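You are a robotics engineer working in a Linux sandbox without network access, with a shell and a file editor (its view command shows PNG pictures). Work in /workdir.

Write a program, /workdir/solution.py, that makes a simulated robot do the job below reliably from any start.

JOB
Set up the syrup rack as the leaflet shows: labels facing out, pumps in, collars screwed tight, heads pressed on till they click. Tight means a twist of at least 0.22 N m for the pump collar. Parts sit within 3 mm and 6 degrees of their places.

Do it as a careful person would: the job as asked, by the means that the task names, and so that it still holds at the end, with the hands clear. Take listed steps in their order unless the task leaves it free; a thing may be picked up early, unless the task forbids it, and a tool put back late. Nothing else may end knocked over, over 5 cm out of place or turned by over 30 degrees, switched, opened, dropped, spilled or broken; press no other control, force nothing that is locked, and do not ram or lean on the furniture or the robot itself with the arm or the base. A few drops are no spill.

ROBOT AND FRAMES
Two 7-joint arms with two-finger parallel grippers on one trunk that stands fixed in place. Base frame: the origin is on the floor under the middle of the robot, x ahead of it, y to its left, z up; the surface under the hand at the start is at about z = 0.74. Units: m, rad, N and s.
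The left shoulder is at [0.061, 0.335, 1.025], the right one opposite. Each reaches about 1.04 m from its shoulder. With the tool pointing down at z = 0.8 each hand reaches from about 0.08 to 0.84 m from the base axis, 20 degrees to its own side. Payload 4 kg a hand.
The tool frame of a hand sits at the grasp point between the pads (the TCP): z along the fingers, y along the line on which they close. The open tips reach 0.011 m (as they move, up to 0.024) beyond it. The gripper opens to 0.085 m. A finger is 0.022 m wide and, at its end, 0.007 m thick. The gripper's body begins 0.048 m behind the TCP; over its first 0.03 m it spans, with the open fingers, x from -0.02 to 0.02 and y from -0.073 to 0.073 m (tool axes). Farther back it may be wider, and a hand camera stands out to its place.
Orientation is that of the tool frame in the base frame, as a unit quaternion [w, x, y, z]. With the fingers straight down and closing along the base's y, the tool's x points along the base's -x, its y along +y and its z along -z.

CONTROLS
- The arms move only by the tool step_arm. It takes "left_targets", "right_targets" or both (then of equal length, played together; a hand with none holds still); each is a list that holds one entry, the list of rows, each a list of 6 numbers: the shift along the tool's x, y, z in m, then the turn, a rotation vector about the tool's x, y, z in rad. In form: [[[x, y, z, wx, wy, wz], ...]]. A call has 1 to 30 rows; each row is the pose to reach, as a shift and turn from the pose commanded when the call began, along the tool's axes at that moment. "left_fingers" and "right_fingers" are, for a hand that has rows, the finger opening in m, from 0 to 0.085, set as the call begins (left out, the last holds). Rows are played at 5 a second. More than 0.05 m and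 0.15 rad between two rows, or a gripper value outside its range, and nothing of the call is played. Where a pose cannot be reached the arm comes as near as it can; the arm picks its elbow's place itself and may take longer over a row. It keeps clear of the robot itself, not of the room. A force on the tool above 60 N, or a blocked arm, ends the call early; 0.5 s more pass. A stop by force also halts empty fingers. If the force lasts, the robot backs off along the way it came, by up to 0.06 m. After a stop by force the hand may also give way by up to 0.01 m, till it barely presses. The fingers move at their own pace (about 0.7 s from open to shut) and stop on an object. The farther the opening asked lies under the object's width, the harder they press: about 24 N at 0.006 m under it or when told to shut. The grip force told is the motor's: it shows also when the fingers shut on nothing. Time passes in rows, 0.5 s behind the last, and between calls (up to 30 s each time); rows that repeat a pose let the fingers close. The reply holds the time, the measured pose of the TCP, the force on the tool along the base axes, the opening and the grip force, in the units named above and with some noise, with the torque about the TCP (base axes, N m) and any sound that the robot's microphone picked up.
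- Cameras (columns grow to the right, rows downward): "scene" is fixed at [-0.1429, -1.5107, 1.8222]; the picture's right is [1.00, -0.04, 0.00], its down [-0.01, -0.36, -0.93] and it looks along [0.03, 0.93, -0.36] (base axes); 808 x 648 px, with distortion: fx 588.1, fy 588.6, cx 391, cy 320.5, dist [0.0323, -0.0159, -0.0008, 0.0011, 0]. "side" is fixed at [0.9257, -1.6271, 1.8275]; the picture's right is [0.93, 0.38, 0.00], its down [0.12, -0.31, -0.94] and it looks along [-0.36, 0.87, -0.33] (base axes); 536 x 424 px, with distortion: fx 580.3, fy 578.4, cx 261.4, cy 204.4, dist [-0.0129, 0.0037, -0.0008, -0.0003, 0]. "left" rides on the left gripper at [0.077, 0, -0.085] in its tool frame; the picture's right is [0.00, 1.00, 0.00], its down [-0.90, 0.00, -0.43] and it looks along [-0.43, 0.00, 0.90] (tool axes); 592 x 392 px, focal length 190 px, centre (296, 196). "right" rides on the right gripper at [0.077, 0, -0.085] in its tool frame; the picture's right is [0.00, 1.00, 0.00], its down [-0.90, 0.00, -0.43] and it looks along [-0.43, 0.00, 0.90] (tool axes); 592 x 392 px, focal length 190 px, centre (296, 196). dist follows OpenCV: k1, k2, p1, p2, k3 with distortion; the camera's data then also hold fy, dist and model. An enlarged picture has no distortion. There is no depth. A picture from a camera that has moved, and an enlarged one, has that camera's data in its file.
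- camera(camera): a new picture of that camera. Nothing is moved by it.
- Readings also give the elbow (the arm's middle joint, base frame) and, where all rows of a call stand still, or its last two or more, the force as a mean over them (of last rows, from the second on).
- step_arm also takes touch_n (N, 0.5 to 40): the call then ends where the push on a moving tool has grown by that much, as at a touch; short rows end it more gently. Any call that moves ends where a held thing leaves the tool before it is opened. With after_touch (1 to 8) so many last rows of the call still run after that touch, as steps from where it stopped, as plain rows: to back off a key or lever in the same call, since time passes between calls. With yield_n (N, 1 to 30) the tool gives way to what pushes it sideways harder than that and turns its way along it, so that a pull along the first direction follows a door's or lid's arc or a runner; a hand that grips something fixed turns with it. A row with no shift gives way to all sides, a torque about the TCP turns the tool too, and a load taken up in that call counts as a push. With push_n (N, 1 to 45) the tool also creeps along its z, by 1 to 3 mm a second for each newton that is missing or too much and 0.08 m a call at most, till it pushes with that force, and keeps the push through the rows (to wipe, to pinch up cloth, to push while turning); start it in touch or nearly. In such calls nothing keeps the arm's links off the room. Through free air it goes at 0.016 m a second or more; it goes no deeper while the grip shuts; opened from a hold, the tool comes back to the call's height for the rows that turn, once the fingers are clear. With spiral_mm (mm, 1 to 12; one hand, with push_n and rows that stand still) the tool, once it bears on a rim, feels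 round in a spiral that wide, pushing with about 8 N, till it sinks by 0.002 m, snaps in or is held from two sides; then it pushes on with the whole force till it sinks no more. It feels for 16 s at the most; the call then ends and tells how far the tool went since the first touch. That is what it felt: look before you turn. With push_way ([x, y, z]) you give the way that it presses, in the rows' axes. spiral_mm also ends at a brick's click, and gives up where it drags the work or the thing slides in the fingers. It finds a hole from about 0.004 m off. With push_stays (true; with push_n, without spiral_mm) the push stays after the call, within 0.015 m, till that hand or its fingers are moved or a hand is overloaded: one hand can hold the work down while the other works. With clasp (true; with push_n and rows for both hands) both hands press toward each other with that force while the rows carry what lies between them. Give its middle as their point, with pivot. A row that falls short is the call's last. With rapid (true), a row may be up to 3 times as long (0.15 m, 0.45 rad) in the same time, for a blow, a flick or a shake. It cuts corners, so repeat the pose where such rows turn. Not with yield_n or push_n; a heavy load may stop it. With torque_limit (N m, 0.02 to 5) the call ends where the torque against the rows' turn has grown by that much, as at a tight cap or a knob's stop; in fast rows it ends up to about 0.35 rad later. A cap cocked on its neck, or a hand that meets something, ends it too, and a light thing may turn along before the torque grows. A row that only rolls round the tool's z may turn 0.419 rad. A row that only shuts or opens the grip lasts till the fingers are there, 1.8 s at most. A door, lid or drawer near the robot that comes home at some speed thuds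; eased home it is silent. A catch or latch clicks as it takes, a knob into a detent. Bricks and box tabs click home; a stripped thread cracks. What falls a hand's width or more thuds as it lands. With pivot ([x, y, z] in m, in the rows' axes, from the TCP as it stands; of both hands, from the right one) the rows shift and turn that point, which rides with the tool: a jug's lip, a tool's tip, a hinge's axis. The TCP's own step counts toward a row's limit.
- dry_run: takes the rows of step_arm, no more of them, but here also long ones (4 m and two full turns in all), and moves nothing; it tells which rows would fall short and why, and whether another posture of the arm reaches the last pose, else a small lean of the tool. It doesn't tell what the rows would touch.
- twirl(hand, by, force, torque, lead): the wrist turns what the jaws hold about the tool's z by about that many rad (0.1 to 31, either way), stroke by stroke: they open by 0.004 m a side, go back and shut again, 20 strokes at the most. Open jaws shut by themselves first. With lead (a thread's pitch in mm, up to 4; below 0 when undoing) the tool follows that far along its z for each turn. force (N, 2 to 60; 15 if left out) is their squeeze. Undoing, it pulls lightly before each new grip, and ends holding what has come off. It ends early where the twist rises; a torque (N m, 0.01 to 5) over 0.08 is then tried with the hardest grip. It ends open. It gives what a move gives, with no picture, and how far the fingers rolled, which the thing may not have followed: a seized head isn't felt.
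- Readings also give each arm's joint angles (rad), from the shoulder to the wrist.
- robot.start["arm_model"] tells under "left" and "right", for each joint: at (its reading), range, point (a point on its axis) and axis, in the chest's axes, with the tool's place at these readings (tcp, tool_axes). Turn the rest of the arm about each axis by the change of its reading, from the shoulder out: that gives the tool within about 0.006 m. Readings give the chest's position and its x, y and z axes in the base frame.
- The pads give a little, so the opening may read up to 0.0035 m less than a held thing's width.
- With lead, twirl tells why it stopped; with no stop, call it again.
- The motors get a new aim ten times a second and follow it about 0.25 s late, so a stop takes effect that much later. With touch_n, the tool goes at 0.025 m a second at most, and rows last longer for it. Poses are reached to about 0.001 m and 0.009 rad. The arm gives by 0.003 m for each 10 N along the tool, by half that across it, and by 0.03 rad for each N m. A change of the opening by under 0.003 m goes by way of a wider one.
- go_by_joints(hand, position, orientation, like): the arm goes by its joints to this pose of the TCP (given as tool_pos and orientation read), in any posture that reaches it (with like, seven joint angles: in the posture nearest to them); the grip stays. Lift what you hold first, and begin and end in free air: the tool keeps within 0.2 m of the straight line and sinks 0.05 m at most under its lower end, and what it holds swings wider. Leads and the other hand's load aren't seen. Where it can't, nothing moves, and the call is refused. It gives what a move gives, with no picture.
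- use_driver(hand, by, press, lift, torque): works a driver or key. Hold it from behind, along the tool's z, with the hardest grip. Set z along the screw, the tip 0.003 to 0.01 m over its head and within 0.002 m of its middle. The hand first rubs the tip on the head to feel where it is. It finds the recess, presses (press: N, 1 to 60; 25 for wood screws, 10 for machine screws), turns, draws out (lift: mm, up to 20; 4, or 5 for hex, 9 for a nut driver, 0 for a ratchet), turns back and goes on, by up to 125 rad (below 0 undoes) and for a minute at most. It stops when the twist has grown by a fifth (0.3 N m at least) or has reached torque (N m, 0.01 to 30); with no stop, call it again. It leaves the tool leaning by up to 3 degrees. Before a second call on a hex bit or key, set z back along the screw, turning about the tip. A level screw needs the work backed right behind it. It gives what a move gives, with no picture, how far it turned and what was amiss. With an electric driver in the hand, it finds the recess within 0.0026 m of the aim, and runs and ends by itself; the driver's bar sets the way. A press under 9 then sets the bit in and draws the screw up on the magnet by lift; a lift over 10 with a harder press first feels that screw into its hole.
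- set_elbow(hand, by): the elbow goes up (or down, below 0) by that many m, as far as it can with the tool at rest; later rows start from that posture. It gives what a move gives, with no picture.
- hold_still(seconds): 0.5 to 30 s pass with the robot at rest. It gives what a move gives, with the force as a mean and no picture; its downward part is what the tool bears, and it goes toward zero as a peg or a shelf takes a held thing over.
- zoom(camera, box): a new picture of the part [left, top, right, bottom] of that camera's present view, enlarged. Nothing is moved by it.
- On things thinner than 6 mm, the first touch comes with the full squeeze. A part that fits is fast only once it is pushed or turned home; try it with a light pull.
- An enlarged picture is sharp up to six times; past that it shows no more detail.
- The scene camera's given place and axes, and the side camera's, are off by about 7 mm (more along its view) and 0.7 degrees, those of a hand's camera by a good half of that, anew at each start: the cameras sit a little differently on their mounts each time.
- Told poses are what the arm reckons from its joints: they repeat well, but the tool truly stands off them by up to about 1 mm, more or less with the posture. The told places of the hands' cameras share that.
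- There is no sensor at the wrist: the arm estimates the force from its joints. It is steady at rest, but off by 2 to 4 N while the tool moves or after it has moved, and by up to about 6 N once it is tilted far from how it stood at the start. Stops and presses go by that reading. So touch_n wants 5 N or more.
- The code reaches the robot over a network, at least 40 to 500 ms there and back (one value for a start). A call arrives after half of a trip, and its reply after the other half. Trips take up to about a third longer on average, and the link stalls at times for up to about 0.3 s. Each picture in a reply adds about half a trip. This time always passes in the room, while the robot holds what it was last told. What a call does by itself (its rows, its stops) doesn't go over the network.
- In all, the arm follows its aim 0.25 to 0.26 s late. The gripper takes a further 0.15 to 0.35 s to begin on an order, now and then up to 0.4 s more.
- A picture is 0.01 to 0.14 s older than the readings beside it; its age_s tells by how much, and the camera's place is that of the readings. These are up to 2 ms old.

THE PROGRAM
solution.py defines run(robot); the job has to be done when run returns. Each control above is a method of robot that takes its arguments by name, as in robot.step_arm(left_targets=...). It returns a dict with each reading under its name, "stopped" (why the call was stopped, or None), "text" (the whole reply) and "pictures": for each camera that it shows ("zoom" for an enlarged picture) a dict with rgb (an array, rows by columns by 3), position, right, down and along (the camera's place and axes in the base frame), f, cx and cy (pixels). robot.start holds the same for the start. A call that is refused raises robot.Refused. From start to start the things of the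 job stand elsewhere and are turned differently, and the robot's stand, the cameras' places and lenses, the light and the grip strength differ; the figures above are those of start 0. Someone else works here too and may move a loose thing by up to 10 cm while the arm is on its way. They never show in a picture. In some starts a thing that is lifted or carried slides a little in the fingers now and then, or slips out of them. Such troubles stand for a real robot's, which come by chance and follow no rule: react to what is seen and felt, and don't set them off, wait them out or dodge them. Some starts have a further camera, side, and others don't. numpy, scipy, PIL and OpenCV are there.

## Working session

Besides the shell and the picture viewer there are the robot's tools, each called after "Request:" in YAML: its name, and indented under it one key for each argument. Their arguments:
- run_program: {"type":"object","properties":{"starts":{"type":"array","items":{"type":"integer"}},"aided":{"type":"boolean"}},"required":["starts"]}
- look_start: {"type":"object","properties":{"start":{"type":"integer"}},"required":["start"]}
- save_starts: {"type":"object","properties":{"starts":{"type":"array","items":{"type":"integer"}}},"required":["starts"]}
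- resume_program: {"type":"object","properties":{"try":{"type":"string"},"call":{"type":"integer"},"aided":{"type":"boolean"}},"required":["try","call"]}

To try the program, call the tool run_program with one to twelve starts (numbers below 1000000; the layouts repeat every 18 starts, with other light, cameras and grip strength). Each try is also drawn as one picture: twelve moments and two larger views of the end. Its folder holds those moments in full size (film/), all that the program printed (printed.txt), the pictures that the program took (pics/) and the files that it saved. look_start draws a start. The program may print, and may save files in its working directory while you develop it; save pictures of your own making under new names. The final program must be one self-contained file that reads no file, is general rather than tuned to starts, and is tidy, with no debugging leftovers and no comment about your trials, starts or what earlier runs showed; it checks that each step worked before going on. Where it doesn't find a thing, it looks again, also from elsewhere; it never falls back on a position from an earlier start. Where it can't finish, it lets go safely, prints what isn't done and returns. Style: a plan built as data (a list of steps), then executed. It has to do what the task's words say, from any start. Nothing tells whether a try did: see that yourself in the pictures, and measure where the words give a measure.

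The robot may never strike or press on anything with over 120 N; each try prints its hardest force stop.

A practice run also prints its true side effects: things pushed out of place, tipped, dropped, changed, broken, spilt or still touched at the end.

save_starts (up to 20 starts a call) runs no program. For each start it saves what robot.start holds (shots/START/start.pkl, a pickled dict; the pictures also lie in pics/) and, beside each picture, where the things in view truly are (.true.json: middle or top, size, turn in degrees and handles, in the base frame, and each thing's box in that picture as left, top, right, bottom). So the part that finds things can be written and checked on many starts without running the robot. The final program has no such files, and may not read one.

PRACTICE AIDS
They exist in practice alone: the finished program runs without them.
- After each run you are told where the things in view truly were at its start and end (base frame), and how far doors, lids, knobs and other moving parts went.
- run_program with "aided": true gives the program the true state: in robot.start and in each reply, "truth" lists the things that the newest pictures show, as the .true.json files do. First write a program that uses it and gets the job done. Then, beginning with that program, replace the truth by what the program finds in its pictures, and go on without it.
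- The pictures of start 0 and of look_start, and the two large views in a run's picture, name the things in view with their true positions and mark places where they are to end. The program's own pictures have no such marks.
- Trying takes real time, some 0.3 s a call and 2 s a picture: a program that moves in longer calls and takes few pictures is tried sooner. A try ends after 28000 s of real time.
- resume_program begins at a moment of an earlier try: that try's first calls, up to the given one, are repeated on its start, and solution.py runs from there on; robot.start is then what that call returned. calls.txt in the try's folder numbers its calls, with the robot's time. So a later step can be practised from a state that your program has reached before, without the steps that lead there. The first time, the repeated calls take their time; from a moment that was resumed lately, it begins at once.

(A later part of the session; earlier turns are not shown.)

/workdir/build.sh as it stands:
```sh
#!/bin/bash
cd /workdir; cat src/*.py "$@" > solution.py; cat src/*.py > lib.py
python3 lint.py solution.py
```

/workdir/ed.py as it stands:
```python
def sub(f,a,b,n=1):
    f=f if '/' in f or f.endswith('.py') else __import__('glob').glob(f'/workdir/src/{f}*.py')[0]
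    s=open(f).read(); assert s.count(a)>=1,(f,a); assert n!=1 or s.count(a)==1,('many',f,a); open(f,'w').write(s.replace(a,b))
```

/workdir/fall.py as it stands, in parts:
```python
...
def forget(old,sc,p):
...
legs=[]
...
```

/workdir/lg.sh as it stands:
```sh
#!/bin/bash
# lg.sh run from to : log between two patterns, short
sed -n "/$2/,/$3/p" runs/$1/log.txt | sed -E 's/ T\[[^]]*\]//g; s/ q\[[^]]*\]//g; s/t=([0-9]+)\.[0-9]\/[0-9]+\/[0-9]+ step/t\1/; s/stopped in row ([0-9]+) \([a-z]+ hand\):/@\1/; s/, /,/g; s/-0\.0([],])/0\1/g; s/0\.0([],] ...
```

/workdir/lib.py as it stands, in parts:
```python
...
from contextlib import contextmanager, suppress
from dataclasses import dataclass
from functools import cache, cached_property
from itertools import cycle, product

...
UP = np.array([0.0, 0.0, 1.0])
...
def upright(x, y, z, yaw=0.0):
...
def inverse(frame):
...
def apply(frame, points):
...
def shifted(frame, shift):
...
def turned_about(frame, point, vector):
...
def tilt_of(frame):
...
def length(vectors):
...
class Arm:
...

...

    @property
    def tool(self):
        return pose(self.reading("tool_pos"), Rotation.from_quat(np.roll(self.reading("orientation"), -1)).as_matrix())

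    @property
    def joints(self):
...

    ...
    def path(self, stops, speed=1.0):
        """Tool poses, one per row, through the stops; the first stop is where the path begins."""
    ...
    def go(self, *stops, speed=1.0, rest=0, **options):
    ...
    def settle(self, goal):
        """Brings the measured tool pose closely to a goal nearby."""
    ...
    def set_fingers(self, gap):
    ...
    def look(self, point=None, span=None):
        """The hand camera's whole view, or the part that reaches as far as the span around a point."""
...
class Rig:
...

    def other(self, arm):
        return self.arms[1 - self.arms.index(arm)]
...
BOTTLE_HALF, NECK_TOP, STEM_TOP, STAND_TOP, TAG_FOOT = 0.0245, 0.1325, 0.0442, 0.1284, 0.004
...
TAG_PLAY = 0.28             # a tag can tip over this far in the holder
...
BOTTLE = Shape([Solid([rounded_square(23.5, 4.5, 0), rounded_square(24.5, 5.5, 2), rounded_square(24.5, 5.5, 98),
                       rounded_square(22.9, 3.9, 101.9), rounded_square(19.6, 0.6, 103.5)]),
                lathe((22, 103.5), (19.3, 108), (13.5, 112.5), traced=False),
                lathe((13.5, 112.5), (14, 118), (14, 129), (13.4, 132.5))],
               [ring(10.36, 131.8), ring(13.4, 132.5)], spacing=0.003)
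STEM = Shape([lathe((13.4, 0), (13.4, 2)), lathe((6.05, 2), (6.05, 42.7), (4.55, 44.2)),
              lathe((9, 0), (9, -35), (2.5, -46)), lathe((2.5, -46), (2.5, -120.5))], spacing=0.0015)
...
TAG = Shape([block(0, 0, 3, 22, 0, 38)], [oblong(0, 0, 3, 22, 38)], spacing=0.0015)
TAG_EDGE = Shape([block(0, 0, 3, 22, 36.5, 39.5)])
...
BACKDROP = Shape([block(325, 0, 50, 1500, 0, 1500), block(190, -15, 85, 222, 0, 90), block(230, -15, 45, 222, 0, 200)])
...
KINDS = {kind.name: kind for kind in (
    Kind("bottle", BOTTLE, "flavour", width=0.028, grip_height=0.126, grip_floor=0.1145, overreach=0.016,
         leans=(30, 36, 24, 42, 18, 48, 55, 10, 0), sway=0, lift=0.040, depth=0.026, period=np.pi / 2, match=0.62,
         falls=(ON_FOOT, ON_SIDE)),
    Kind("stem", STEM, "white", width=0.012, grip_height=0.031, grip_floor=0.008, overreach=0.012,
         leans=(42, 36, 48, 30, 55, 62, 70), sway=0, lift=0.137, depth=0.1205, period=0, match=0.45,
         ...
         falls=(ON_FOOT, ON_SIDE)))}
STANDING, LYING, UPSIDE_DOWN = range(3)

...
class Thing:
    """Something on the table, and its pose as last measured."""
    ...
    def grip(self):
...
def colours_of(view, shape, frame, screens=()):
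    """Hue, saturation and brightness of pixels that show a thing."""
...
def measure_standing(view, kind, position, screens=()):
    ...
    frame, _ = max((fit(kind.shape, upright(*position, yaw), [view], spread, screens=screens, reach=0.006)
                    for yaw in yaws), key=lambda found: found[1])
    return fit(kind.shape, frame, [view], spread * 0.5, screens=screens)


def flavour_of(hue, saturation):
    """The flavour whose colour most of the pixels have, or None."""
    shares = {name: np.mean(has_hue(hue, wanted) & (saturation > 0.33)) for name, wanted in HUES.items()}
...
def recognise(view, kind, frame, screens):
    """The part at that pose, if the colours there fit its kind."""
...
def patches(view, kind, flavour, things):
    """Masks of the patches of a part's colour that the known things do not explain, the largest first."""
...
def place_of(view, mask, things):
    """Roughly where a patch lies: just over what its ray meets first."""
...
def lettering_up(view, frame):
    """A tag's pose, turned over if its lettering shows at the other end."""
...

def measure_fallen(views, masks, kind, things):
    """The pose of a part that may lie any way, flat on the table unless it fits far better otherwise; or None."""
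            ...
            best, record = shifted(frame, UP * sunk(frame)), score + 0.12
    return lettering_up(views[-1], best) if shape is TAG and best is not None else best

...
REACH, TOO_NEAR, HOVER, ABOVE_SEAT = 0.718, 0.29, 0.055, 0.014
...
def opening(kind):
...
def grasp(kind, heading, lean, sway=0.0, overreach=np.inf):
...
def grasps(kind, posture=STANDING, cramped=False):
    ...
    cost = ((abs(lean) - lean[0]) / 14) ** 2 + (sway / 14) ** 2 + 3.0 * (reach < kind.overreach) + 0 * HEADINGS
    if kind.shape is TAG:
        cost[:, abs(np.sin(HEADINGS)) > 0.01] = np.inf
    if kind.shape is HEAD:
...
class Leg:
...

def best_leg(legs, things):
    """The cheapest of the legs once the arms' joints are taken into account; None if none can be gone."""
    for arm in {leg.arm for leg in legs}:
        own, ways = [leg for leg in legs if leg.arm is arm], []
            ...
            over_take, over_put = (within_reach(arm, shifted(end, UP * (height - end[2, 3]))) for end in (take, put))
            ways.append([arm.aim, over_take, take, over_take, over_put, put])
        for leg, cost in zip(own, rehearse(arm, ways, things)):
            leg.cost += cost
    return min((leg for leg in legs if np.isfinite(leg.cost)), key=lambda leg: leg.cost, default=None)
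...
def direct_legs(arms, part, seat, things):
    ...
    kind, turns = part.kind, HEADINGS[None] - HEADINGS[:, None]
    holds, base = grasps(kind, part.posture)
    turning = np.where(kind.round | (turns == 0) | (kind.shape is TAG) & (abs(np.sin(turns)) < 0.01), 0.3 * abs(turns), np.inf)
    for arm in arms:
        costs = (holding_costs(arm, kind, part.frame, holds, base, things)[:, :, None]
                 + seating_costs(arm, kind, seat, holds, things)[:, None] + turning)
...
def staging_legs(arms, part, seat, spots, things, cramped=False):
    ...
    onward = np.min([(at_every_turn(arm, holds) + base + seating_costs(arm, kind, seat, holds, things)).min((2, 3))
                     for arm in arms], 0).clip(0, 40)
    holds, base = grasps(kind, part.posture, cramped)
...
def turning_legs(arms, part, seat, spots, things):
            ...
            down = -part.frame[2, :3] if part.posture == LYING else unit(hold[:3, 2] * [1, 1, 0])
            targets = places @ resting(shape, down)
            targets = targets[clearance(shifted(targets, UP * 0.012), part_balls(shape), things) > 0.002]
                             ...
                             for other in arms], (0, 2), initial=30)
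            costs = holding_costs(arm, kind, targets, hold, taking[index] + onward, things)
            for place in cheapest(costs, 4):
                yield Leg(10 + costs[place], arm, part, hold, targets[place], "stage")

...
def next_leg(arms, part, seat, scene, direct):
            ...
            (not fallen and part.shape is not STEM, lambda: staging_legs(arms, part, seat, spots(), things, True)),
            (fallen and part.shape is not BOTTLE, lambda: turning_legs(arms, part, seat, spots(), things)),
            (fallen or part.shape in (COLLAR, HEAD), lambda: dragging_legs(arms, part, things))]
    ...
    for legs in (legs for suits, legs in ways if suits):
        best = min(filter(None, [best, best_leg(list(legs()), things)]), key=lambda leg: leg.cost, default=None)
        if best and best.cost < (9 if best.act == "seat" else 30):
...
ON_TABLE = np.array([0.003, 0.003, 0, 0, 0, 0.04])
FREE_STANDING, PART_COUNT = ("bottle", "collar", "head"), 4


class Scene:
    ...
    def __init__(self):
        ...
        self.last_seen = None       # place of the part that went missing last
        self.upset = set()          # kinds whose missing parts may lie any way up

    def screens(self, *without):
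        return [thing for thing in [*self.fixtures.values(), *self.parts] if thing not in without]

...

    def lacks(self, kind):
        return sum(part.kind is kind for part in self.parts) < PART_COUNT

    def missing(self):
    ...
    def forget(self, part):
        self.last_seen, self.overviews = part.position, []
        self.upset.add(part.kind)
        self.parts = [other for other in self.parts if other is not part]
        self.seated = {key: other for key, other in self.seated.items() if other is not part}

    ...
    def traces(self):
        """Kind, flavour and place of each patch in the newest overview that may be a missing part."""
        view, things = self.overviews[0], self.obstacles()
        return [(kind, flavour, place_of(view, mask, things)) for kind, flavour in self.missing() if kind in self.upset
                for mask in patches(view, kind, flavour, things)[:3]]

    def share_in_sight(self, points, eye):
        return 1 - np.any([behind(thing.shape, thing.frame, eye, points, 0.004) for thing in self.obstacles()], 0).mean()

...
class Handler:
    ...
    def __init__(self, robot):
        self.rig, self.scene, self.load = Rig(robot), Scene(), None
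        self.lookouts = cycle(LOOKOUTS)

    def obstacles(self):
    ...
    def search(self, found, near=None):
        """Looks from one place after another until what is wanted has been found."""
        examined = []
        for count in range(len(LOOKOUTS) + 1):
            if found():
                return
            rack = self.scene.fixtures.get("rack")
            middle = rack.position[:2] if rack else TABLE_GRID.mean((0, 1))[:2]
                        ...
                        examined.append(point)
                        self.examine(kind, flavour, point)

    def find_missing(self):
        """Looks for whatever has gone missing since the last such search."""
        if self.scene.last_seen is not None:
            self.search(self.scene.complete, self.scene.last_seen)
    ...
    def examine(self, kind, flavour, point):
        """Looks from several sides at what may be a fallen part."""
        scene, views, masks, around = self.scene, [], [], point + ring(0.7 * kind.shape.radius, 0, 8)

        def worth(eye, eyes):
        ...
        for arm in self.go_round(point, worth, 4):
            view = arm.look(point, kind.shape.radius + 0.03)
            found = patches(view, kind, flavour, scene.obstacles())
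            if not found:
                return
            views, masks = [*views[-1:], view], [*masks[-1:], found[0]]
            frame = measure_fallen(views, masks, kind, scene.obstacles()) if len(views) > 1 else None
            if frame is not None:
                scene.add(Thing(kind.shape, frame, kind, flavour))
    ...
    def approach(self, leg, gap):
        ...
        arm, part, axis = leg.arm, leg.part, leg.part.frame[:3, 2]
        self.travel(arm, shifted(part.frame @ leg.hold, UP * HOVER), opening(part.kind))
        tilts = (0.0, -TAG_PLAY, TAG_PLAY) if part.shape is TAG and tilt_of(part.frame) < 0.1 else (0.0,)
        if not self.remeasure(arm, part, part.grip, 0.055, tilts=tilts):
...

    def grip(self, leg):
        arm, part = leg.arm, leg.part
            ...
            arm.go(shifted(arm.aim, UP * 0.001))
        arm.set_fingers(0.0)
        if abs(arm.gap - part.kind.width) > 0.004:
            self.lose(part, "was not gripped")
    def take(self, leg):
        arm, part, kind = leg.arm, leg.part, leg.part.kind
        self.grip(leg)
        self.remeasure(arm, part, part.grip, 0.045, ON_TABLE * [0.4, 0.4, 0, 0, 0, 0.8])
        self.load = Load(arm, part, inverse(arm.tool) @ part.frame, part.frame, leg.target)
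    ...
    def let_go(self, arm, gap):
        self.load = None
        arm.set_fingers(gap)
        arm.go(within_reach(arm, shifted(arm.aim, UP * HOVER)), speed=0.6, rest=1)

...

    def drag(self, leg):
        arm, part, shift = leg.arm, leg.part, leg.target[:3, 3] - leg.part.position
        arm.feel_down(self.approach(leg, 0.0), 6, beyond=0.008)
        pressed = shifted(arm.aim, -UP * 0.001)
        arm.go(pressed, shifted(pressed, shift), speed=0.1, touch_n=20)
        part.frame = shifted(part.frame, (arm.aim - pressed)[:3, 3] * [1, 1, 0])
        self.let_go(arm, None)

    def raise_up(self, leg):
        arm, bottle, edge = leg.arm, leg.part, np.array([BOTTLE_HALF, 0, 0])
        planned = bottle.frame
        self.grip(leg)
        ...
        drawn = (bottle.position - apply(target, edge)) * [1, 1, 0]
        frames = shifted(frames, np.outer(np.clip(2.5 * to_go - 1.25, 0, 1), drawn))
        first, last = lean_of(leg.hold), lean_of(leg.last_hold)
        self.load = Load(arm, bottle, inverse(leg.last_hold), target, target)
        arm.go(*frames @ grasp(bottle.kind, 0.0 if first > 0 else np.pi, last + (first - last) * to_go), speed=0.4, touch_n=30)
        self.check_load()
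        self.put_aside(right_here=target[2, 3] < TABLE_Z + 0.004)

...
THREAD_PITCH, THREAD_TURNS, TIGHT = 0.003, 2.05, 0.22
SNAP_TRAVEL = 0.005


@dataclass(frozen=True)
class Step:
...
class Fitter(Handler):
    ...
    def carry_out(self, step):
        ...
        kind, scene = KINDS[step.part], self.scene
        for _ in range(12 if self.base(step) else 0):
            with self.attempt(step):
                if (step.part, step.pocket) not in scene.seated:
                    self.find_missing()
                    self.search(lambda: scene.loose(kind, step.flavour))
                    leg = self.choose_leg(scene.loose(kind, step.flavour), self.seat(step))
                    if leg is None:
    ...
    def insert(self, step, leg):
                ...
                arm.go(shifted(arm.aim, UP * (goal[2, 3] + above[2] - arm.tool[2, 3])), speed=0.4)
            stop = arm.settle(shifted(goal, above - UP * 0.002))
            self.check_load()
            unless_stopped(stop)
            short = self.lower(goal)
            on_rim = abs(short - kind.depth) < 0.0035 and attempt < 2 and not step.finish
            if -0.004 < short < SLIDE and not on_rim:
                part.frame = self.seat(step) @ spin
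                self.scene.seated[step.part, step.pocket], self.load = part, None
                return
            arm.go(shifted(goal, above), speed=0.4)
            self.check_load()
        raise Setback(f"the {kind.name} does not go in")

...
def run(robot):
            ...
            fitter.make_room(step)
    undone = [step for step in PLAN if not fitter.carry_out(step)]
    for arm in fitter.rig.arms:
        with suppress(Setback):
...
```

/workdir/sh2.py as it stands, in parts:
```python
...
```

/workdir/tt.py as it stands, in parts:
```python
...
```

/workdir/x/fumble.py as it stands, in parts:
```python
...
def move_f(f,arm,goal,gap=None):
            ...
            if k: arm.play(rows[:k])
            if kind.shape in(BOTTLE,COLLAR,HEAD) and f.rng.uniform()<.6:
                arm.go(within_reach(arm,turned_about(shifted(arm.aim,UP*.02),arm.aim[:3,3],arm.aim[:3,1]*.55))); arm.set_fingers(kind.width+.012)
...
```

```bash
cd /workdir; g(){ ./lg.sh 019_start$1 "STEP $2 " "STEP $(($2+1)) " ${3:-170}; }; g 47 7 | grep "^    " | grep -v EXAMINE | head -5; g 47 4 | grep -E "LEG|SETB|ADD|DROP"; echo; g 47 12 200| grep -B3 -A1 "SETBACK left hand out" ; echo; g 40 12 | grep -B6 "no free way" ; echo; g 37 15 | grep -E "LEG|SETB|ADD|remeas" | sed -n 7,14p; echo;  g 36 11 | grep -E "ADD"; echo; g 42 10 | grep -E "LEG|SETB|ADD|remeas|touch_n=8" | sed -n 6,16p
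```

```text
    STEP 7 stem of the mint syrup call 441
    STEP 8 collar of the caramel syrup call 511
    LEG stem l cost 0.8 lean 36 take -20 put -10 
    DROP stem (0.6648 0.0583 1.0776 y165 t144.1)
    SETBACK the stem slipped out of the fingers
    ADD stem(0.3885 0.2094 0.7533 y37 t84.9)
    LEG stem l cost 8.8 lean 58 take 48 put 70 
    SETBACK the stem does not go in
    LEG stem l cost 8.8 lean 58 take 49 put 70 
    SETBACK no free way for the left hand
    LEG stem l cost 8.3 lean 58 take 52 put 40 

    STEP 12 head of the caramel syrup call 910
    LEG head l cost 2.3 lean 30 take 22 put -20 
911 t1756 L=10 Lfingers=0.041 | [0.3818,-0.1053,0.8348] F[0.9,-1.4,1.2] g0.0415/0.0 left hand out of reach,approached as far as the arm can: row 9 (row 9: the arm would meet the robot's body; short by
    SETBACK left hand out of reach,approached as far as the arm can
912 t1758 L=6 | [0.3828,-0.1046,1.0805] F[1.4,-2.1,-0.5] g0.0415/0.0

1944 t4069 L=2 | [0.5162,-0.198,0.7994] F[0,0.9,2.5] g0.0409/0.0
1945 t4071 touch_n=12 L=5 | [0.5158,-0.1972,0.7689] F[0.5,-1.0,2.3] g0.0409/0.1
1946 t4073 L=1 Lfingers=0.0 | [0.5158,-0.1973,0.7694] F[0.5,-0.7,1.8] g0.0297/41.9
    remeasure True head 0.92 [0.4,-0.1,0,0,0,0.1]
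1948 t4074 L=3 | [0.5156,-0.1981,0.8002] F[1.0,1.3,1.3] g0.0297/41.5
1949 t4078 L=9 | [0.5157,-0.1973,1.08] F[-0.2,1.2,1.1] g0.0297/41.5
    SETBACK no free way for the left hand

    SETBACK the head is not where it was seen
    ADD head(0.8432 -0.2089 0.7510 y-98 t73.9)
    LEG head r cost 22.4 lean -57 take -44 put -44 sway -20 DRAG(0.8432 -0.2089 0.7510 y-98 t73.9)(0.8927 -0.2584 0.7510 y-98 t73.9)
    remeasure True head 0.78 [0.3,1.0,0,0,0,1.2] head 0.79 [0,0.1,0,0,0,0] head 0.79 [0,0,0,0,0,0]
    LEG head r cost 14.7 lean -50 take -33 put 34 sway -14 STAGE(0.8927 -0.2574 0.7510 y-97 t73.9)(0.5584 0.3292 0.7510 y-30 t73.9)
    remeasure False head 0.03 [-0.1,-4.4,0,0,0,1.0] head 0.03 [0.7,-4.2,0,0,0,-1.0] head 0.03 [0.1,-1.0,0,0,0,-1.5]
    SETBACK the head is not where it was seen
    ADD head(0.8433 -0.2084 0.7510 y-97 t73.9)

    ADD collar(0.7997 0.2750 0.7672 y4 t91.0)

    ADD collar(0.6123 0.3222 0.7580 y32 t180.0)
    LEG collar l cost 12.2 lean 145 take 49 put 70 sway 0 STAGE(0.6123 0.3222 0.7580 y32 t180.0)(0.6369 0.4215 0.7586 y-90 t90.0)
    remeasure True collar 1.00 [-0.1,0.1,0,0,0,0]
    remeasure True collar 0.97 [-1.1,-0.1,0,0,0,0]
597 t995 touch_n=8 L=9 | [0.6345,0.4137,0.7711] F[-2.2,2.5,-1.0] g0.038/36.4 @9 TOUCH
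    LEG collar l cost 11.4 lean 50 take 62 put 70 sway 10 STAGE(0.6369 0.4215 0.7586 y-90 t90.0)(0.7000 0.4700 0.7400 y-80 t0.0)
    remeasure False collar 0.27 [-3.5,7.6,0,0,0,0.9] collar 0.23 [1.9,0.2,0,0,0,1.3] collar 0.24 [-0.7,-0.7,0,0,0,-1.2]
    SETBACK the collar is not where it was seen
    ADD collar(0.6211 0.4275 0.7586 y70 t90.0)
    LEG collar l cost 10.4 lean 50 take 62 put -40 sway 10 STAGE(0.6211 0.4275 0.7586 y70 t90.0)(0.8000 0.4300 0.7400 y-30 t0.0)
    remeasure True collar 0.99 [-0.4,-1.3,0,0,0,-0.1]
```

```bash
cd /workdir; g(){ ./lg.sh 019_start$1 "STEP $2 " "STEP $(($2+1)) " ${3:-170}; }; python3 ev.py stem 200 runs/019_start47; g 47 6 | grep -E "DROP|ADD"; g 47 5 | grep -E "DROP|ADD"; python3 tt.py 019_start47 stem 442 446 | cut -c1-50 | tail -4;  g 37 15 | grep -m1 -A8 "DRAG" | cut -c1-130; g 46 3 | grep -m1 -A8 "DRAG" | cut -c1-130; g 38 1 | grep -A8 "DRAG" | sed -n 11,18p | cut -c1-130; python3 rx.py stem runs/019_start47 | sed 's/array//' | cut -c1-130 | head -12
```

```text
47 s4 ok lseat SLIP@223 x*2 +(t84) lseat58 noin lseat58 noway lseat58
47 s5 ok lseat SLIP@330 x*10 +collar(t0) x*5 rseat
    DROP stem (0.6348 0.0172 1.0515 y159 t143.6)
    ADD collar(0.3690 0.2392 0.7400 y115 t0.0)
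445 [650.  67. 784.] yaw -114.0 tilt 85 rel [ 186.
445 [708.  55. 841.] yaw -90.0 tilt 0 rel [244.6  
445 [708. 237. 841.] yaw -151.0 tilt 0 rel [244.6 
445 [707. 144. 841.] yaw -90.0 tilt 0 rel [243.6 1
    LEG head r cost 22.4 lean -57 take -44 put -44 sway -20 DRAG(0.8432 -0.2089 0.7510 y-98 t73.9)(0.8927 -0.2584 0.7510 y-98 t73.
749 t1237 R=9 Rfingers=0.041 | [0.8322,-0.2079,0.8513] F[0.1,-1.0,-1.9] g0.0405/0.0
    remeasure True head 0.78 [0.3,1.0,0,0,0,1.2] head 0.79 [0,0.1,0,0,0,0] head 0.79 [0,0,0,0,0,0]
752 t1239 R=2 Rfingers=0.0 | [0.8324,-0.2086,0.8256] F[0.4,-0.4,-0.7] g0.0/19.6
753 t1241 touch_n=6 R=6 | [0.8333,-0.2087,0.8054] F[2.2,0.5,-1.2] g0.0/19.5 @5 TOUCH
754 t1242 touch_n=6 R=3 | [0.8334,-0.2084,0.8051] F[2.5,-0.2,0.5] g0.0/19.2 @2 TOUCH
755 t1246 touch_n=20 R=17 | [0.8815,-0.2581,0.8037] F[0.7,-0.3,1.3] g0.0/19.3
756 t1247 R=1 | [0.8815,-0.2578,0.8042] F[0.7,0,1.0] g0.0/19.2
757 t1248 R=3 | [0.8815,-0.2583,0.8592] F[0.7,-0.4,-2.1] g0.0/19.2
    LEG min.bottle r cost 18.8 lean -61 take 23 put 23 sway 34 DRAG(0.7803 -0.2301 0.7645 y163 t90.0)(0.7103 -0.2301 0.7645 y163 t
1207 t1930 R=15 Rfingers=0.039 | [0.719,-0.2017,0.865] F[1.8,-2.0,0.1] g0.0388/0.1
    remeasure False bottle 0.45 [-4.7,0.1,0,0,0,-0.4] bottle 0.45 [-1.9,0.7,0,0,0,0.1] bottle 0.45 [0.9,-0.1,0,0,0,0.2]
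    SETBACK the bottle is not where it was seen
1209 t1933 R=8 Rfingers=0.085 | [0.6906,-0.2311,1.0795] F[1.0,-1.4,-0.1] g0.0851/0.1
    EXAMINE bottle banana [0.733 0.003 0.78 ]
1211 t1936 R=5 Rfingers=0.085 | [0.6591,-0.2249,0.9404] F[0.6,-1.2,-0.5] g0.0851/0.1
1213 t1939 R=6 Rfingers=0.085 | [0.5866,-0.0387,0.9406] F[0.9,-1.3,-0.2] g0.0851/0.1
1215 t1945 R=5 Rfingers=0.085 | [0.6787,0.12,0.9394] F[-0.4,-1.7,-1.6] g0.0851/0.0
    LEG ban.bottle l cost 40.5 lean 127 take -5 put -5 sway 10 DRAG(0.7107 0.3132 0.7645 y-57 t90.0)(0.7425 0.3450 0.7645 y-57 t90
157 t199 L=13 Lfingers=0.039 | [0.7424,0.2582,0.8673] F[-0.2,0.7,-0.8] g0.0388/0.1
    remeasure True bottle 0.89 [-2.2,-2.0,0,0,0,1.4] bottle 0.86 [0,0,0,0,0,0]
160 t201 L=2 Lfingers=0.0 | [0.7428,0.2571,0.8446] F[0.8,0.8,-0.1] g0.0/33.7
161 t203 touch_n=6 L=6 | [0.7431,0.2575,0.8161] F[0.5,1.9,2.5] g0.0/33.7 @6 TOUCH
162 t206 touch_n=20 L=11 | [0.775,0.2892,0.8161] F[1.3,1.1,1.2] g0.0/33.9
163 t206 L=1 | [0.775,0.2892,0.8161] F[1.5,1.2,1.0] g0.0/34.2
164 t208 L=3 | [0.7749,0.2888,0.8703] F[1.3,1.4,0.6] g0.0/33.7
47 4 None [0.333 0.163 0.755] [227, 229, 231, 233] TRUE (([0.371, 0.196, 0.75 ]), 85) None
47 4 None [0.418 0.236 0.755] [235, 237] false (([0.371, 0.196, 0.75 ]), 85) stem(0.3885 0.2094 0.7533 y37 t84.9)
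47 5 None [0.651 0.057 0.78 ] [337] TRUE (([0.65 , 0.067, 0.784]), 85) None
47 5 None [ 0.467 -0.214  0.755] [341] false (([ 0.61 , -0.225,  0.83 ]), 0) None
47 5 None [0.647 0.099 0.78 ] [343] TRUE (([0.65 , 0.067, 0.784]), 85) None
47 5 None [ 0.691 -0.097  0.755] [345] false (([ 0.68 , -0.225,  0.83 ]), 0) None
47 5 None [0.736 0.646 0.755] [354, 356] false (([0.708, 0.237, 0.841]), 0) None
47 5 None [0.502 0.372 0.755] [358] false (([0.708, 0.237, 0.841]), 0) None
47 5 None [ 0.75  -0.073  0.78 ] [361] false (([0.65 , 0.067, 0.784]), 85) None
47 5 None [0.512 1.086 0.755] [366, 368, 370, 372] false (([0.708, 0.237, 0.841]), 0) None
47 5 None [0.368 0.245 0.755] [377] false (([0.65 , 0.067, 0.784]), 85) None
47 5 None [0.393 0.398 0.755] [391] false (([0.708, 0.237, 0.841]), 0) None
```

```bash
cd /workdir; python3 rv.py 4 0.55 47:337 47:343 42:1315 44:1536 47:227+2 47:354 47:366
```

```text
(no output)
```

View /workdir/v/a.png

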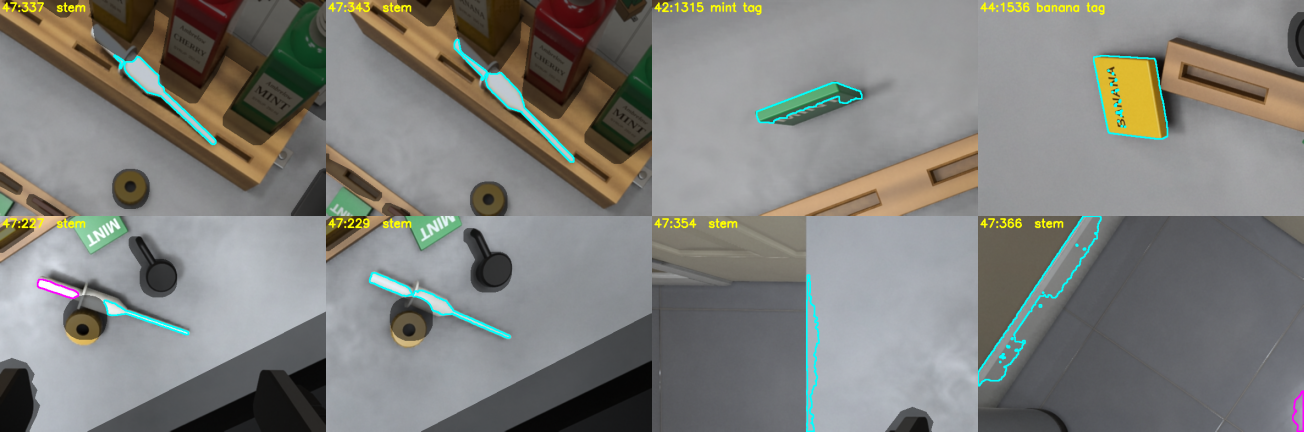

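```bash
cd /workdir; python3 - <<'E'
from ed import sub
sub('00','from dataclasses import dataclass\n','from dataclasses import dataclass, replace\n')
sub('00','import cycle, product','import cycle, groupby, product')
sub('10','''    def other(self, arm):''','''    @property
    def clock(self):
        return self.reply["clock"]

    def other(self, arm):''')
# parts
sub('35','''STEM = Shape([''','''NECK = Shape(BOTTLE.solids[2:])
STEM = Shape([''')
sub('35','''STANDING, LYING, UPSIDE_DOWN = range(3)''','''BOTTLE_BY_BODY = replace(KINDS["bottle"], width=2 * BOTTLE_HALF, grip_height=0.055, grip_floor=0.02, overreach=0.008)
STANDING, LYING, UPSIDE_DOWN = range(3)''')
# fallen
sub('45','''def measure_fallen(''','''def neck_up(views, frame, things):
    """A bottle's pose, turned end for end if its neck shows at the other end."""
    def shown(option):
        screens = [*things, Thing(Shape(BOTTLE.solids[:1]), option)]
        return sum(fit(NECK, option, [view], np.repeat([0.001, 0], 3), screens=screens)[1]
                   * len(outline(NECK, option, view, screens)[0]) for view in views)

    return max(frame, turned_about(frame, apply(frame, BOTTLE.solids[0].middle), np.pi * frame[:3, 0]), key=shown)


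def measure_fallen(''')
sub('45','''    return lettering_up(views[-1], best) if shape is TAG and best is not None else best''','''    if best is not None and shape is BOTTLE and tilt_of(best) > 0.8:
        return neck_up(views, best, things)
    return lettering_up(views[-1], best) if best is not None and shape is TAG else best''')
# scene
sub('60','''FREE_STANDING, PART_COUNT = ("bottle", "collar", "head"), 4
''','''FREE_STANDING, PART_COUNT = ("bottle", "collar", "head"), 4
WORKTOP = np.array([[-0.45, -0.6], [0.27, 0.52]])       # corners of the space around the rack that is searched
''')
sub('60','''        self.upset = set()          # kinds whose missing parts may lie any way up
''','''        self.upset = set()          # kinds whose missing parts may lie any way up
        self.sought = dict.fromkeys(KINDS.values(), PART_COUNT)
        self.tried = []             # tool poses with which parts were approached
''')
sub('60','''    def lacks(self, kind):
        return sum(part.kind is kind for part in self.parts) < PART_COUNT
''','''    def count(self, kind):
        return sum(part.kind is kind for part in self.parts)

    def lacks(self, kind):
        return self.count(kind) < self.sought[kind]
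''')
sub('60','''        self.upset.add(part.kind)
''','''        self.upset.add(part.kind)
        self.sought[part.kind] = PART_COUNT
''')
sub('60','''        view, things = self.overviews[0], self.obstacles()
        return [(kind, flavour, place_of(view, mask, things)) for kind, flavour in self.missing() if kind in self.upset
                for mask in patches(view, kind, flavour, things)[:3]]
''','''        view, things = self.overviews[0], [thing for thing in self.obstacles() if thing.shape is not BACKDROP]
        for kind, flavour in self.missing():
            if kind in self.upset:
                points = [place_of(view, mask, things) for mask in patches(view, kind, flavour, things)]
                yield from [(kind, flavour, point) for point in points if self.on_worktop(point)][:3]

    def on_worktop(self, point):
        place = apply(inverse(self.fixtures["rack"].frame), point)[:2]
        return (place == place.clip(*WORKTOP)).all()
''')
sub('60','''for thing in self.obstacles()], 0).mean()''','''for thing in self.screens()], 0).mean()''')
# hands
sub('70','''        self.lookouts = cycle(LOOKOUTS)
''','''        self.lookouts, self.deadline = cycle(LOOKOUTS), np.inf

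    @property
    def overdue(self):
        return self.rig.clock > self.deadline
''')
sub('70','''        """Looks from one place after another until what is wanted has been found."""
        examined = []
        for count in range(len(LOOKOUTS) + 1):
            if found():
                return
''','''        """Looks from one place after another until what is wanted has been found; failing that, it is left for now."""
        examined = []
        for count in range(len(LOOKOUTS) + 1):
            if found() or self.overdue:
                break
''')
sub('70','''                        self.examine(kind, flavour, point)

''','''                        self.examine(kind, flavour, point)
        if not found():
            self.scene.sought = {kind: self.scene.count(kind) for kind in KINDS.values()}

''')
sub('70','''            view = arm.look(point, kind.shape.radius + 0.03)
            found = patches(view, kind, flavour, scene.obstacles())
            if not found:
                return
            views, masks = [*views[-1:], view], [*masks[-1:], found[0]]
            frame = measure_fallen(views, masks, kind, scene.obstacles()) if len(views) > 1 else None
''','''            view = arm.look(point, 1.3 * radius + 0.025)
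            found = [mask for mask in patches(view, kind, flavour, things)
                     if length(place_of(view, mask, things) - point) < radius + 0.035]
            if not found:
                return
            views, masks, point = [*views[-1:], view], [*masks[-1:], found[0]], place_of(view, found[0], things)
            frame = measure_fallen(views, masks, kind, things) if len(views) > 1 else None
''')
sub('70','''        scene, views, masks, around = self.scene, [], [], point + ring(0.7 * kind.shape.radius, 0, 8)
''','''        scene, things, radius = self.scene, self.scene.screens(), kind.shape.radius
        views, masks, around = [], [], point + ring(0.7 * radius, 0, 8)
''')
sub('70','''                           key=lambda found: found[1])
        there = match > (kind.match if kind else 0.5) and (thing.shape is not STEM or recognise(view, kind, frame, screens))
        if there:
            thing.frame = frame
        return bool(there)
''','''                           key=lambda found: found[1] - 40 * length(found[0][:3, 3] - thing.position))
        there = match > (kind.match if kind else 0.5)
        if there and thing.shape in (STEM, TAG):
            seen = recognise(view, kind, frame, screens)
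            there = seen is not None and seen.flavour == thing.flavour
        if there:
            thing.frame = frame
        return there
''')
sub('70','''        self.travel(arm, shifted(part.frame @ leg.hold, UP * HOVER), opening(part.kind))
''','''        self.scene.tried.append(part.frame @ leg.hold)
        self.travel(arm, shifted(part.frame @ leg.hold, UP * HOVER), opening(part.kind))
''')
sub('70','''    def grip(self, leg):''','''    def grip(self, leg, gap=0.0):''')
sub('70','''        arm.set_fingers(0.0)
        if abs(arm.gap''','''        arm.set_fingers(gap)
        if abs(arm.gap''')
sub('70','''    def drag(self, leg):''','''    def haul(self, leg):
        """Carries a lying bottle by its body to where it can be raised; it then has to be found anew."""
        self.scene.forget(*self.scene.loose(KINDS["bottle"], leg.part.flavour))
        self.stage(leg)
        self.scene.forget(leg.part)

    def drag(self, leg):''')
sub('70','''pressed = shifted(arm.aim, -UP * 0.001)''','''pressed = shifted(arm.aim, -UP * (0.001 if part.posture == STANDING else 0.003))''')
sub('70','''        self.let_go(arm, None)

''','''        self.let_go(arm, None)
        if part.posture == LYING:
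            self.scene.forget(part)

''')
sub('70','''    def raise_up(self, leg):
''','''    def raise_up(self, leg):
        """Swings a lying bottle up in a grip so light that it can swivel and hang straight."""
''')
sub('70','''        self.grip(leg)
        target, to_go''','''        self.grip(leg, bottle.kind.width - 0.0015)
        target, to_go''')
sub('70','''np.outer(np.clip(2.5 * to_go - 1.25, 0, 1), drawn))''','''np.outer(np.clip(2.5 * to_go - 1.25, 0, 1), drawn) + np.outer(1 - to_go, UP * 0.003))''')
sub('70','''        arm.go(*frames @ grasp(bottle.kind, 0.0 if first > 0 else np.pi, last + (first - last) * to_go), speed=0.4, touch_n=30)
        self.check_load()
''','''        holds = grasp(bottle.kind, 0.0 if first > 0 else np.pi, last + (first - last) * to_go)
        arm.go(*frames @ holds, speed=0.4, touch_n=30)
        arm.set_fingers(0.0)
        self.check_load()
''')
# legs
sub('55','''    if kind.shape is TAG:
        cost[''','''    if kind.shape is TAG or kind is BOTTLE_BY_BODY:
        cost[''')
sub('55','''def best_leg(legs, things):
    """The cheapest of the legs once the arms' joints are taken into account; None if none can be gone."""
''','''def best_leg(legs, things, tried):
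    """The cheapest of the legs once the joints and earlier approaches are taken into account; None if none can be gone."""
''')
sub('55','''            ways.append([arm.aim, over_take, take, over_take, over_put, put])
''','''            ways.append([arm.aim, over_take, take, over_take, over_put, put])
            leg.cost += sum(length((take - tool)[:3, 3]) < 0.015 and abs(take - tool).max() < 0.3 for tool in tried) ** 2
''')
sub('55','''best_leg(list(legs()), things)''','''best_leg(list(legs()), things, scene.tried)''')
sub('55','''                     for arm in arms], 0).clip(0, 40)''','''                     for arm in arms], 0).clip(0, np.inf if part.posture == STANDING else 40)''')
sub('55','''    holds, base = grasps(kind, part.posture)
    for arm in arms:
        taking = holding_costs(arm, kind, part.frame, holds, 0.2 * base, things)
''','''    carried, act = (replace(part, kind=BOTTLE_BY_BODY), "haul") if shape is BOTTLE else (part, "stage")
    holds, base = grasps(carried.kind, part.posture)
    for arm in arms:
        taking = holding_costs(arm, carried.kind, part.frame, holds, 0.2 * base, things)
''')
sub('55','''            targets = places @ resting(shape, down)''','''            targets = places @ resting(shape, [np.sign(down[0]), 0, 0] if shape is BOTTLE else down)''')
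sub('55','''            costs = holding_costs(arm, kind, targets, hold, taking[index] + onward, things)
            for place in cheapest(costs, 4):
                yield Leg(10 + costs[place], arm, part, hold, targets[place], "stage")''','''            costs = holding_costs(arm, carried.kind, targets, hold, taking[index] + onward, things)
            for place in cheapest(costs, 4):
                yield Leg(10 + costs[place], arm, carried, hold, targets[place], act)''')
sub('55','''(fallen and part.shape is not BOTTLE, lambda: turning_legs''','''(fallen, lambda: turning_legs''')
# job
sub('80','''SNAP_TRAVEL = 0.005
''','''SNAP_TRAVEL = 0.005
STEP_TIME, JOB_TIME = 600, 2400     # no new attempts after so many seconds
NUDGES = np.r_[np.zeros((1, 3)), ring(0.0022, 0, 4)[[2, 0, 1, 3]]]
''')
sub('80','''        for _ in range(12 if self.base(step) else 0):
            with self.attempt(step):
                if (step.part, step.pocket) not in scene.seated:
                    self.find_missing()
                    self.search(lambda: scene.loose(kind, step.flavour))
''','''        if not self.base(step) or (step.part, step.pocket) in scene.seated:
            return False
        self.deadline = self.rig.clock + np.clip(JOB_TIME - self.rig.clock, 30, STEP_TIME)
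        for _ in range(16):
            if self.overdue:
                break
            with self.attempt(step):
                if (step.part, step.pocket) not in scene.seated:
                    self.find_missing()
                    if not scene.loose(kind, step.flavour):
                        scene.sought[kind] = PART_COUNT
                        self.search(lambda: scene.loose(kind, step.flavour))
''')
sub('80','''            stop = arm.settle(shifted(goal, above - UP * 0.002))
            self.check_load()
            unless_stopped(stop)
            short = self.lower(goal)
            on_rim = abs(short - kind.depth) < 0.0035 and attempt < 2 and not step.finish
            if -0.004 < short < SLIDE and not on_rim:
                part.frame = self.seat(step) @ spin
                self.scene.seated[step.part, step.pocket], self.load = part, None
                return
            arm.go(shifted(goal, above), speed=0.4)
            self.check_load()
''','''            for nudge in NUDGES if attempt == 1 else NUDGES[:1]:
                stop = arm.settle(shifted(goal, nudge + above - UP * 0.002))
                self.check_load()
                unless_stopped(stop)
                short = self.lower(goal)
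                on_rim = abs(short - kind.depth) < 0.0035 and attempt < 2 and not step.finish
                if -0.004 < short < SLIDE and not on_rim:
                    part.frame = self.seat(step) @ spin
                    self.scene.seated[step.part, step.pocket], self.load = part, None
                    return
                arm.go(shifted(goal, nudge + above), speed=0.4)
                self.check_load()
''')
sub('80','''    undone = [step for step in PLAN if not fitter.carry_out(step)]
''','''    undone = []
    for _, steps in groupby(PLAN, key=lambda step: step.part):
        put_off = [step for step in steps if not fitter.carry_out(step)]
        undone += [step for step in put_off if not fitter.carry_out(step)]
''')
E
./build.sh; sed -n 1,25p src/30_shapes.py | grep -A4 "def ring"; cat fall.py | head -50
```

```text
def ring(radius, height, sides=36):
    angles = np.arange(sides) * 2 * np.pi / sides
    return np.c_[radius * np.cos(angles), radius * np.sin(angles), np.full(sides, height)]


"""fall.py kind count seed: offline recovery planning for randomly fallen parts"""
import sys
_n=__name__; __name__='x'; exec(open('fake.py').read()); __name__=_n
print=lambda *a:0
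kn,count,seed=sys.argv[1],int(sys.argv[2]),int(sys.argv[3]); kind=KINDS[kn]
def forget(old,sc,p):
    p.frame=upright(*p.position[:2],TABLE_Z,yaw_of(p.frame)); p.label_votes=np.array([1.,0,0,0])
hook(Scene,'forget',forget)
legs=[]
def take2(old,f,leg,*a): legs.append('%s%s:%.0f/%.0f'%(leg.arm.name[0],leg.act[:5],leg.cost,np.degrees(np.arccos(-leg.hold[2,2])*np.sign(lean_of(leg.hold))))); return old(f,leg,*a)
hook(Handler,'approach',take2)
for n in range(seed,seed+count):
    rng=np.random.default_rng(n); i=list(KINDS).index(kn)*4+rng.integers(4); s=rng.choice([4,7,10,11,12,15])
    f=setup(Fitter(Fake()),f'runs/017_start{s}/s{i:02d}.pkl'); sc=f.scene; step=PLAN[i]; sc.overviews=[0]
    if not sc.loose(kind,step.flavour) or not f.base(step): continue
    part=sc.loose(kind,step.flavour)[0]; rack=sc.fixtures['rack'].position
    falls=[d for d in kind.falls if d!=ON_FOOT]
    while True:
        k=rng.integers(len(falls)); a=rng.uniform(); p=part.position*a+(1-a)*f.seat(step)[:3,3]+rng.normal(size=3)*.04
        on=abs(p[0]-rack[0]+.018)<.05 and abs(p[1]-rack[1])<.17
        fr=upright(p[0],p[1],TABLE_Z+.032*on,rng.uniform(0,7))@resting(kind.shape,falls[k])
        if clearance(shifted(fr,UP*.003),np.c_[np.r_[kind.shape.filling,kind.shape.corners],np.zeros(len(kind.shape.filling)+len(kind.shape.corners))],sc.obstacles(part))>0: break
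    part.frame=fr; del out[:]; del legs[:]; t0=time.time(); m=part.middle-rack
    ok=f.carry_out(step)
    _print(n,'ok ' if ok else 'BAD',f's{s}.{i} f{k} ({m[0]*1e3:.0f},{m[1]*1e3:.0f},{m[2]*1e3:.0f}) z>{np.degrees(np.arctan2(fr[1,2],fr[0,2])):.0f}',*legs[:7],*[o[:40] for o in out if o.startswith(('SET','NOTK'))][:3],f'{time.time()-t0:.0f}s',flush=True)
```

```bash
cd /workdir
cat > rt.py <<'E'
from rx import *
import collections
class A:
    def look(s,*a): return s.v
res=collections.Counter()
for d in sorted(glob.glob('runs/019_*')):
    L=open(d+'/log.txt').read().split('\n'); sc=None
    if not os.path.exists(d+'/s16.pkl'): continue
    for i,l in enumerate(L):
        if l.startswith('    remeasure') and l.split()[2]=='tag':
            n=int(L[i-1].split()[0]); j=next(j for j in range(i,0,-1) if 'LEG' in L[j]); leg=L[j].split()[1]
            first=not any('remeasure' in x for x in L[j:i])
            v=show.load(d+'/p%03d.pkl'%n); t=[t for t in v.truth if t['name'].endswith('tag') and t['name'][:3]==leg[:3]][0]
            if t['tilt']>20: continue
            sc=sc or load_state(d+'/s16.pkl')['scene']; sc.parts=[p for p in sc.parts if p.shape is not TAG]
            c=np.array(t['centre']); c[0]+=.005*(t['tilt']>10)
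            th=Thing(TAG,upright(*(c-UP*.019+np.random.default_rng(n).normal(size=3)*[.0012,.0012,0]),np.radians(t['yaw']+90)),KINDS['tag'],t['name'].split()[0])
            h=Handler.__new__(Handler); h.scene=sc; a=A(); a.v=v
            ok=h.remeasure(a,th,th.grip,.055,tilts=(0,-TAG_PLAY,TAG_PLAY) if first else (0.,))
            key=(first,t['tilt']>10,ok,bool(tilt_of(th.frame)>.1)); res[key]+=1
            if not ok and not key[1] or first and key[1]!=key[3]: print(d[-2:],n,key,t['name'])
print(res)
E
export OMP_NUM_THREADS=1 OPENBLAS_NUM_THREADS=1; (timeout 200 python3 -W ignore rt.py > /tmp/a.txt 2>&1 &  timeout 200 python3 -W ignore rm.py bottle runs/019_start{44,47,38,43,46} > /tmp/b.txt 2>&1; wait); cat /tmp/a.txt; cut -d' ' -f1,2,3,7- /tmp/b.txt
```

```text
37 1081 (False, False, False, False) cherry tag
38 929 (False, False, False, False) cherry tag
39 1614 (False, False, False, False) cherry tag
40 3109 (False, False, False, False) cherry tag
41 898 (False, False, False, False) cherry tag
Counter({(False, False, True, False): 108, (True, False, True, False): 94, (True, True, True, True): 14, (False, False, False, False): 5, (False, True, False, False): 4, (False, True, True, False): 3})
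44 caramel 90 90 -> ([-1.0, 1.0, -0.0], 90) 4s
44 cherry 265  0.777] 90 -> ([0.0, -2.0, -3.0], 90) 4s
44 mint 524  0.779] 77 -> None 4s
44 mint 581  0.779] 77 -> ([1.0, -1.0, -0.0], 77) 3s
47 banana 80 0.765] 90 -> ([0.0, -1.0, -0.0], 90) 4s
47 mint 159 90 -> ([0.0, -1.0, -0.0], 90) 4s
38 banana 93 90 -> ([-16.0, 23.0, -0.0], 90) 4s
43 caramel 73 90 -> ([-0.0, 1.0, -0.0], 90) 4s
43 caramel 416 113 -> ([-1.0, 1.0, 1.0], 113) 4s
43 banana 1575 90 -> ([-1.0, 0.0, -0.0], 90) 4s
43 banana 1760 90 -> ([-1.0, 0.0, -0.0], 90) 4s
46 banana 95 -0.011  0.796] 60 -> ([-2.0, 1.0, -0.0], 59) 3s
46 cherry 227 90 -> ([-2.0, -0.0, -0.0], 90) 4s
46 cherry 421 0.765] 90 -> ([-1.0, -0.0, -0.0], 90) 4s
46 cherry 681  0.772] 83 -> ([-1.0, 0.0, 0.0], 83) 4s
```

```bash
cd /workdir; python3 - <<'E'
from ed import sub
sub('45','''return sum(fit(NECK, option, [view], np.repeat([0.001, 0], 3), screens=screens)[1]
''','''return sum((fit(NECK, option, [view], np.repeat([0.001, 0], 3), screens=screens)[1] - 0.35)
''')
E
./build.sh; python3 -W ignore rm.py bottle runs/019_start{47,38} | cut -d' ' -f1,2,3,7-; python3 sh2.py 4 0.5 19_37:1081 19_38:929 19_39:1614 19_41:898; for a in "37 1081" "38 929" "39 1614" "41 898"; do set -- $a; grep -A1 "^$2 zoom" runs/019_start$1/log.txt | tail -1 | cut -c1-90; done; python3 - <<'E'
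from rx import *
v=show.load('runs/019_start37/p1081.pkl'); t=[t for t in v.truth if t['name']=='cherry tag'][0]
h,s,b=colours_of(v,TAG,upright(*(t['centre']-UP*.019))); print(len(h),np.percentile(h,[10,50,90]),np.percentile(s,[10,50,90]),np.percentile(b,[10,50,90]))
E
```

```text
47 banana 80 0.765] 90 -> ([0.0, -1.0, -0.0], 90) 4s
47 mint 159 90 -> ([0.0, -1.0, -0.0], 90) 4s
38 banana 93 90 -> ([1.0, -1.0, -0.0], 90) 4s
    remeasure True tag 0.80 [-1.2, 0.9, -0.0, 0.0, 0.0, 0.0]
    remeasure True tag 0.76 [-0.6, -0.5, -0.0, -0.0, -0.0, 0.0] tag 0.76 [-0.0, 0.0, 0.0, 
    remeasure True tag 0.94 [-1.0, 0.6, -0.0, 0.0, -0.0, -0.4]
    remeasure True tag 0.83 [-1.5, -0.4, -0.0, -0.0, -0.0, 0.0]
300 [  9.655  13.127 358.649] [0.444 0.72  0.748] [100.742 112.951 192.213]
```

View /workdir/v/a.png

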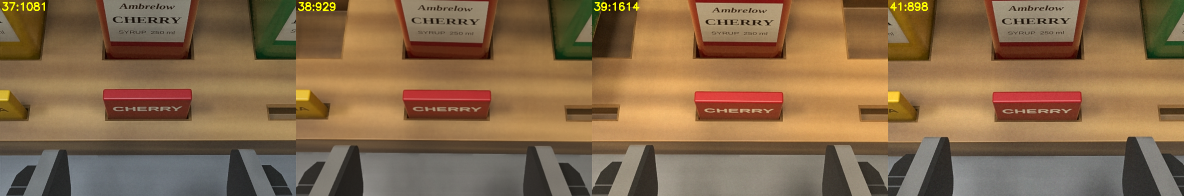

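```bash
cd /workdir; python3 - <<'E'
from ed import sub
sub('70','''        there = match > (kind.match if kind else 0.5)
        if there and thing.shape in (STEM, TAG):
            seen = recognise(view, kind, frame, screens)
            there = seen is not None and seen.flavour == thing.flavour
''','''        there = match > (kind.match if kind else 0.5)
        if thing.shape is STEM:
            there &= recognise(view, kind, frame, screens) is not None
        elif thing.shape is TAG:
            there &= thing.flavour in [flavour_of(*colours_of(view, side, frame, screens)[:2]) for side in (TAG, TAG_EDGE)]
''')
sub('x/fumble.py','uniform()<.6','uniform()<.3')
E
./build.sh; export OMP_NUM_THREADS=1 OPENBLAS_NUM_THREADS=1; python3 - <<'E'
s=open('fall.py').read()
s=s.replace("""def forget(old,sc,p):
""","""def forget(old,sc,p):
    if legs[-1][1:5] in('haul','drag'):
        if p.kind is BOTTLE_BY_BODY: part.frame=p.frame
        return
""")
open('fall.py','w').write(s)
E
grep -n "clock\|width" fake.py | head; (timeout 200 python3 -W ignore rt.py > /tmp/a.txt 2>&1 &  timeout 200 python3 -W ignore fall.py bottle 16 0 > /tmp/b.txt 2>&1; wait); cat /tmp/a.txt; tail -16 /tmp/b.txt
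```

```text
23:                g=k[h+'_fingers']; s.t+=.6*(len(rows)==1); near=[p for p in s.f.scene.parts if length(apply(p.frame,UP*p.kind.grip_height)-s.cmd[h][:3,3])<.025 and g<p.kind.width]
24:                s.grip[h]=near[0] if near else None; s.grip[h]=max(near,key=lambda p:p.kind.width) if near else None; s.r[h+'_finger_gap']=s.grip[h].kind.width if near else g
Counter({(False, False, True, False): 113, (True, False, True, False): 94, (True, True, True, True): 14, (False, True, True, False): 4, (False, True, False, False): 3})
0 ok  s11.3 f0 (-104,268,25) z>11 lraise:4/78 lseat:1/24 SETBACK the bottle slipped straight down 0s
Traceback (most recent call last):
  File "/workdir/fall.py", line 27, in <module>
    ok=f.carry_out(step)
  File "lib.py", line 1976, in carry_out
    getattr(self, leg.act)(leg)
    ~~~~~~~~~~~~~~~~~~~~~~^^^^^
  File "lib.py", line 1837, in haul
    self.scene.forget(*self.scene.loose(KINDS["bottle"], leg.part.flavour))
    ~~~~~~~~~~~~~~~~~^^^^^^^^^^^^^^^^^^^^^^^^^^^^^^^^^^^^^^^^^^^^^^^^^^^^^^
  File "<string>", line 39, in <lambda>
  File "/workdir/fall.py", line 7, in forget
    if legs[-1][1:5] in('haul','drag'):
       ~~~~^^^^
IndexError: list index out of range
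```

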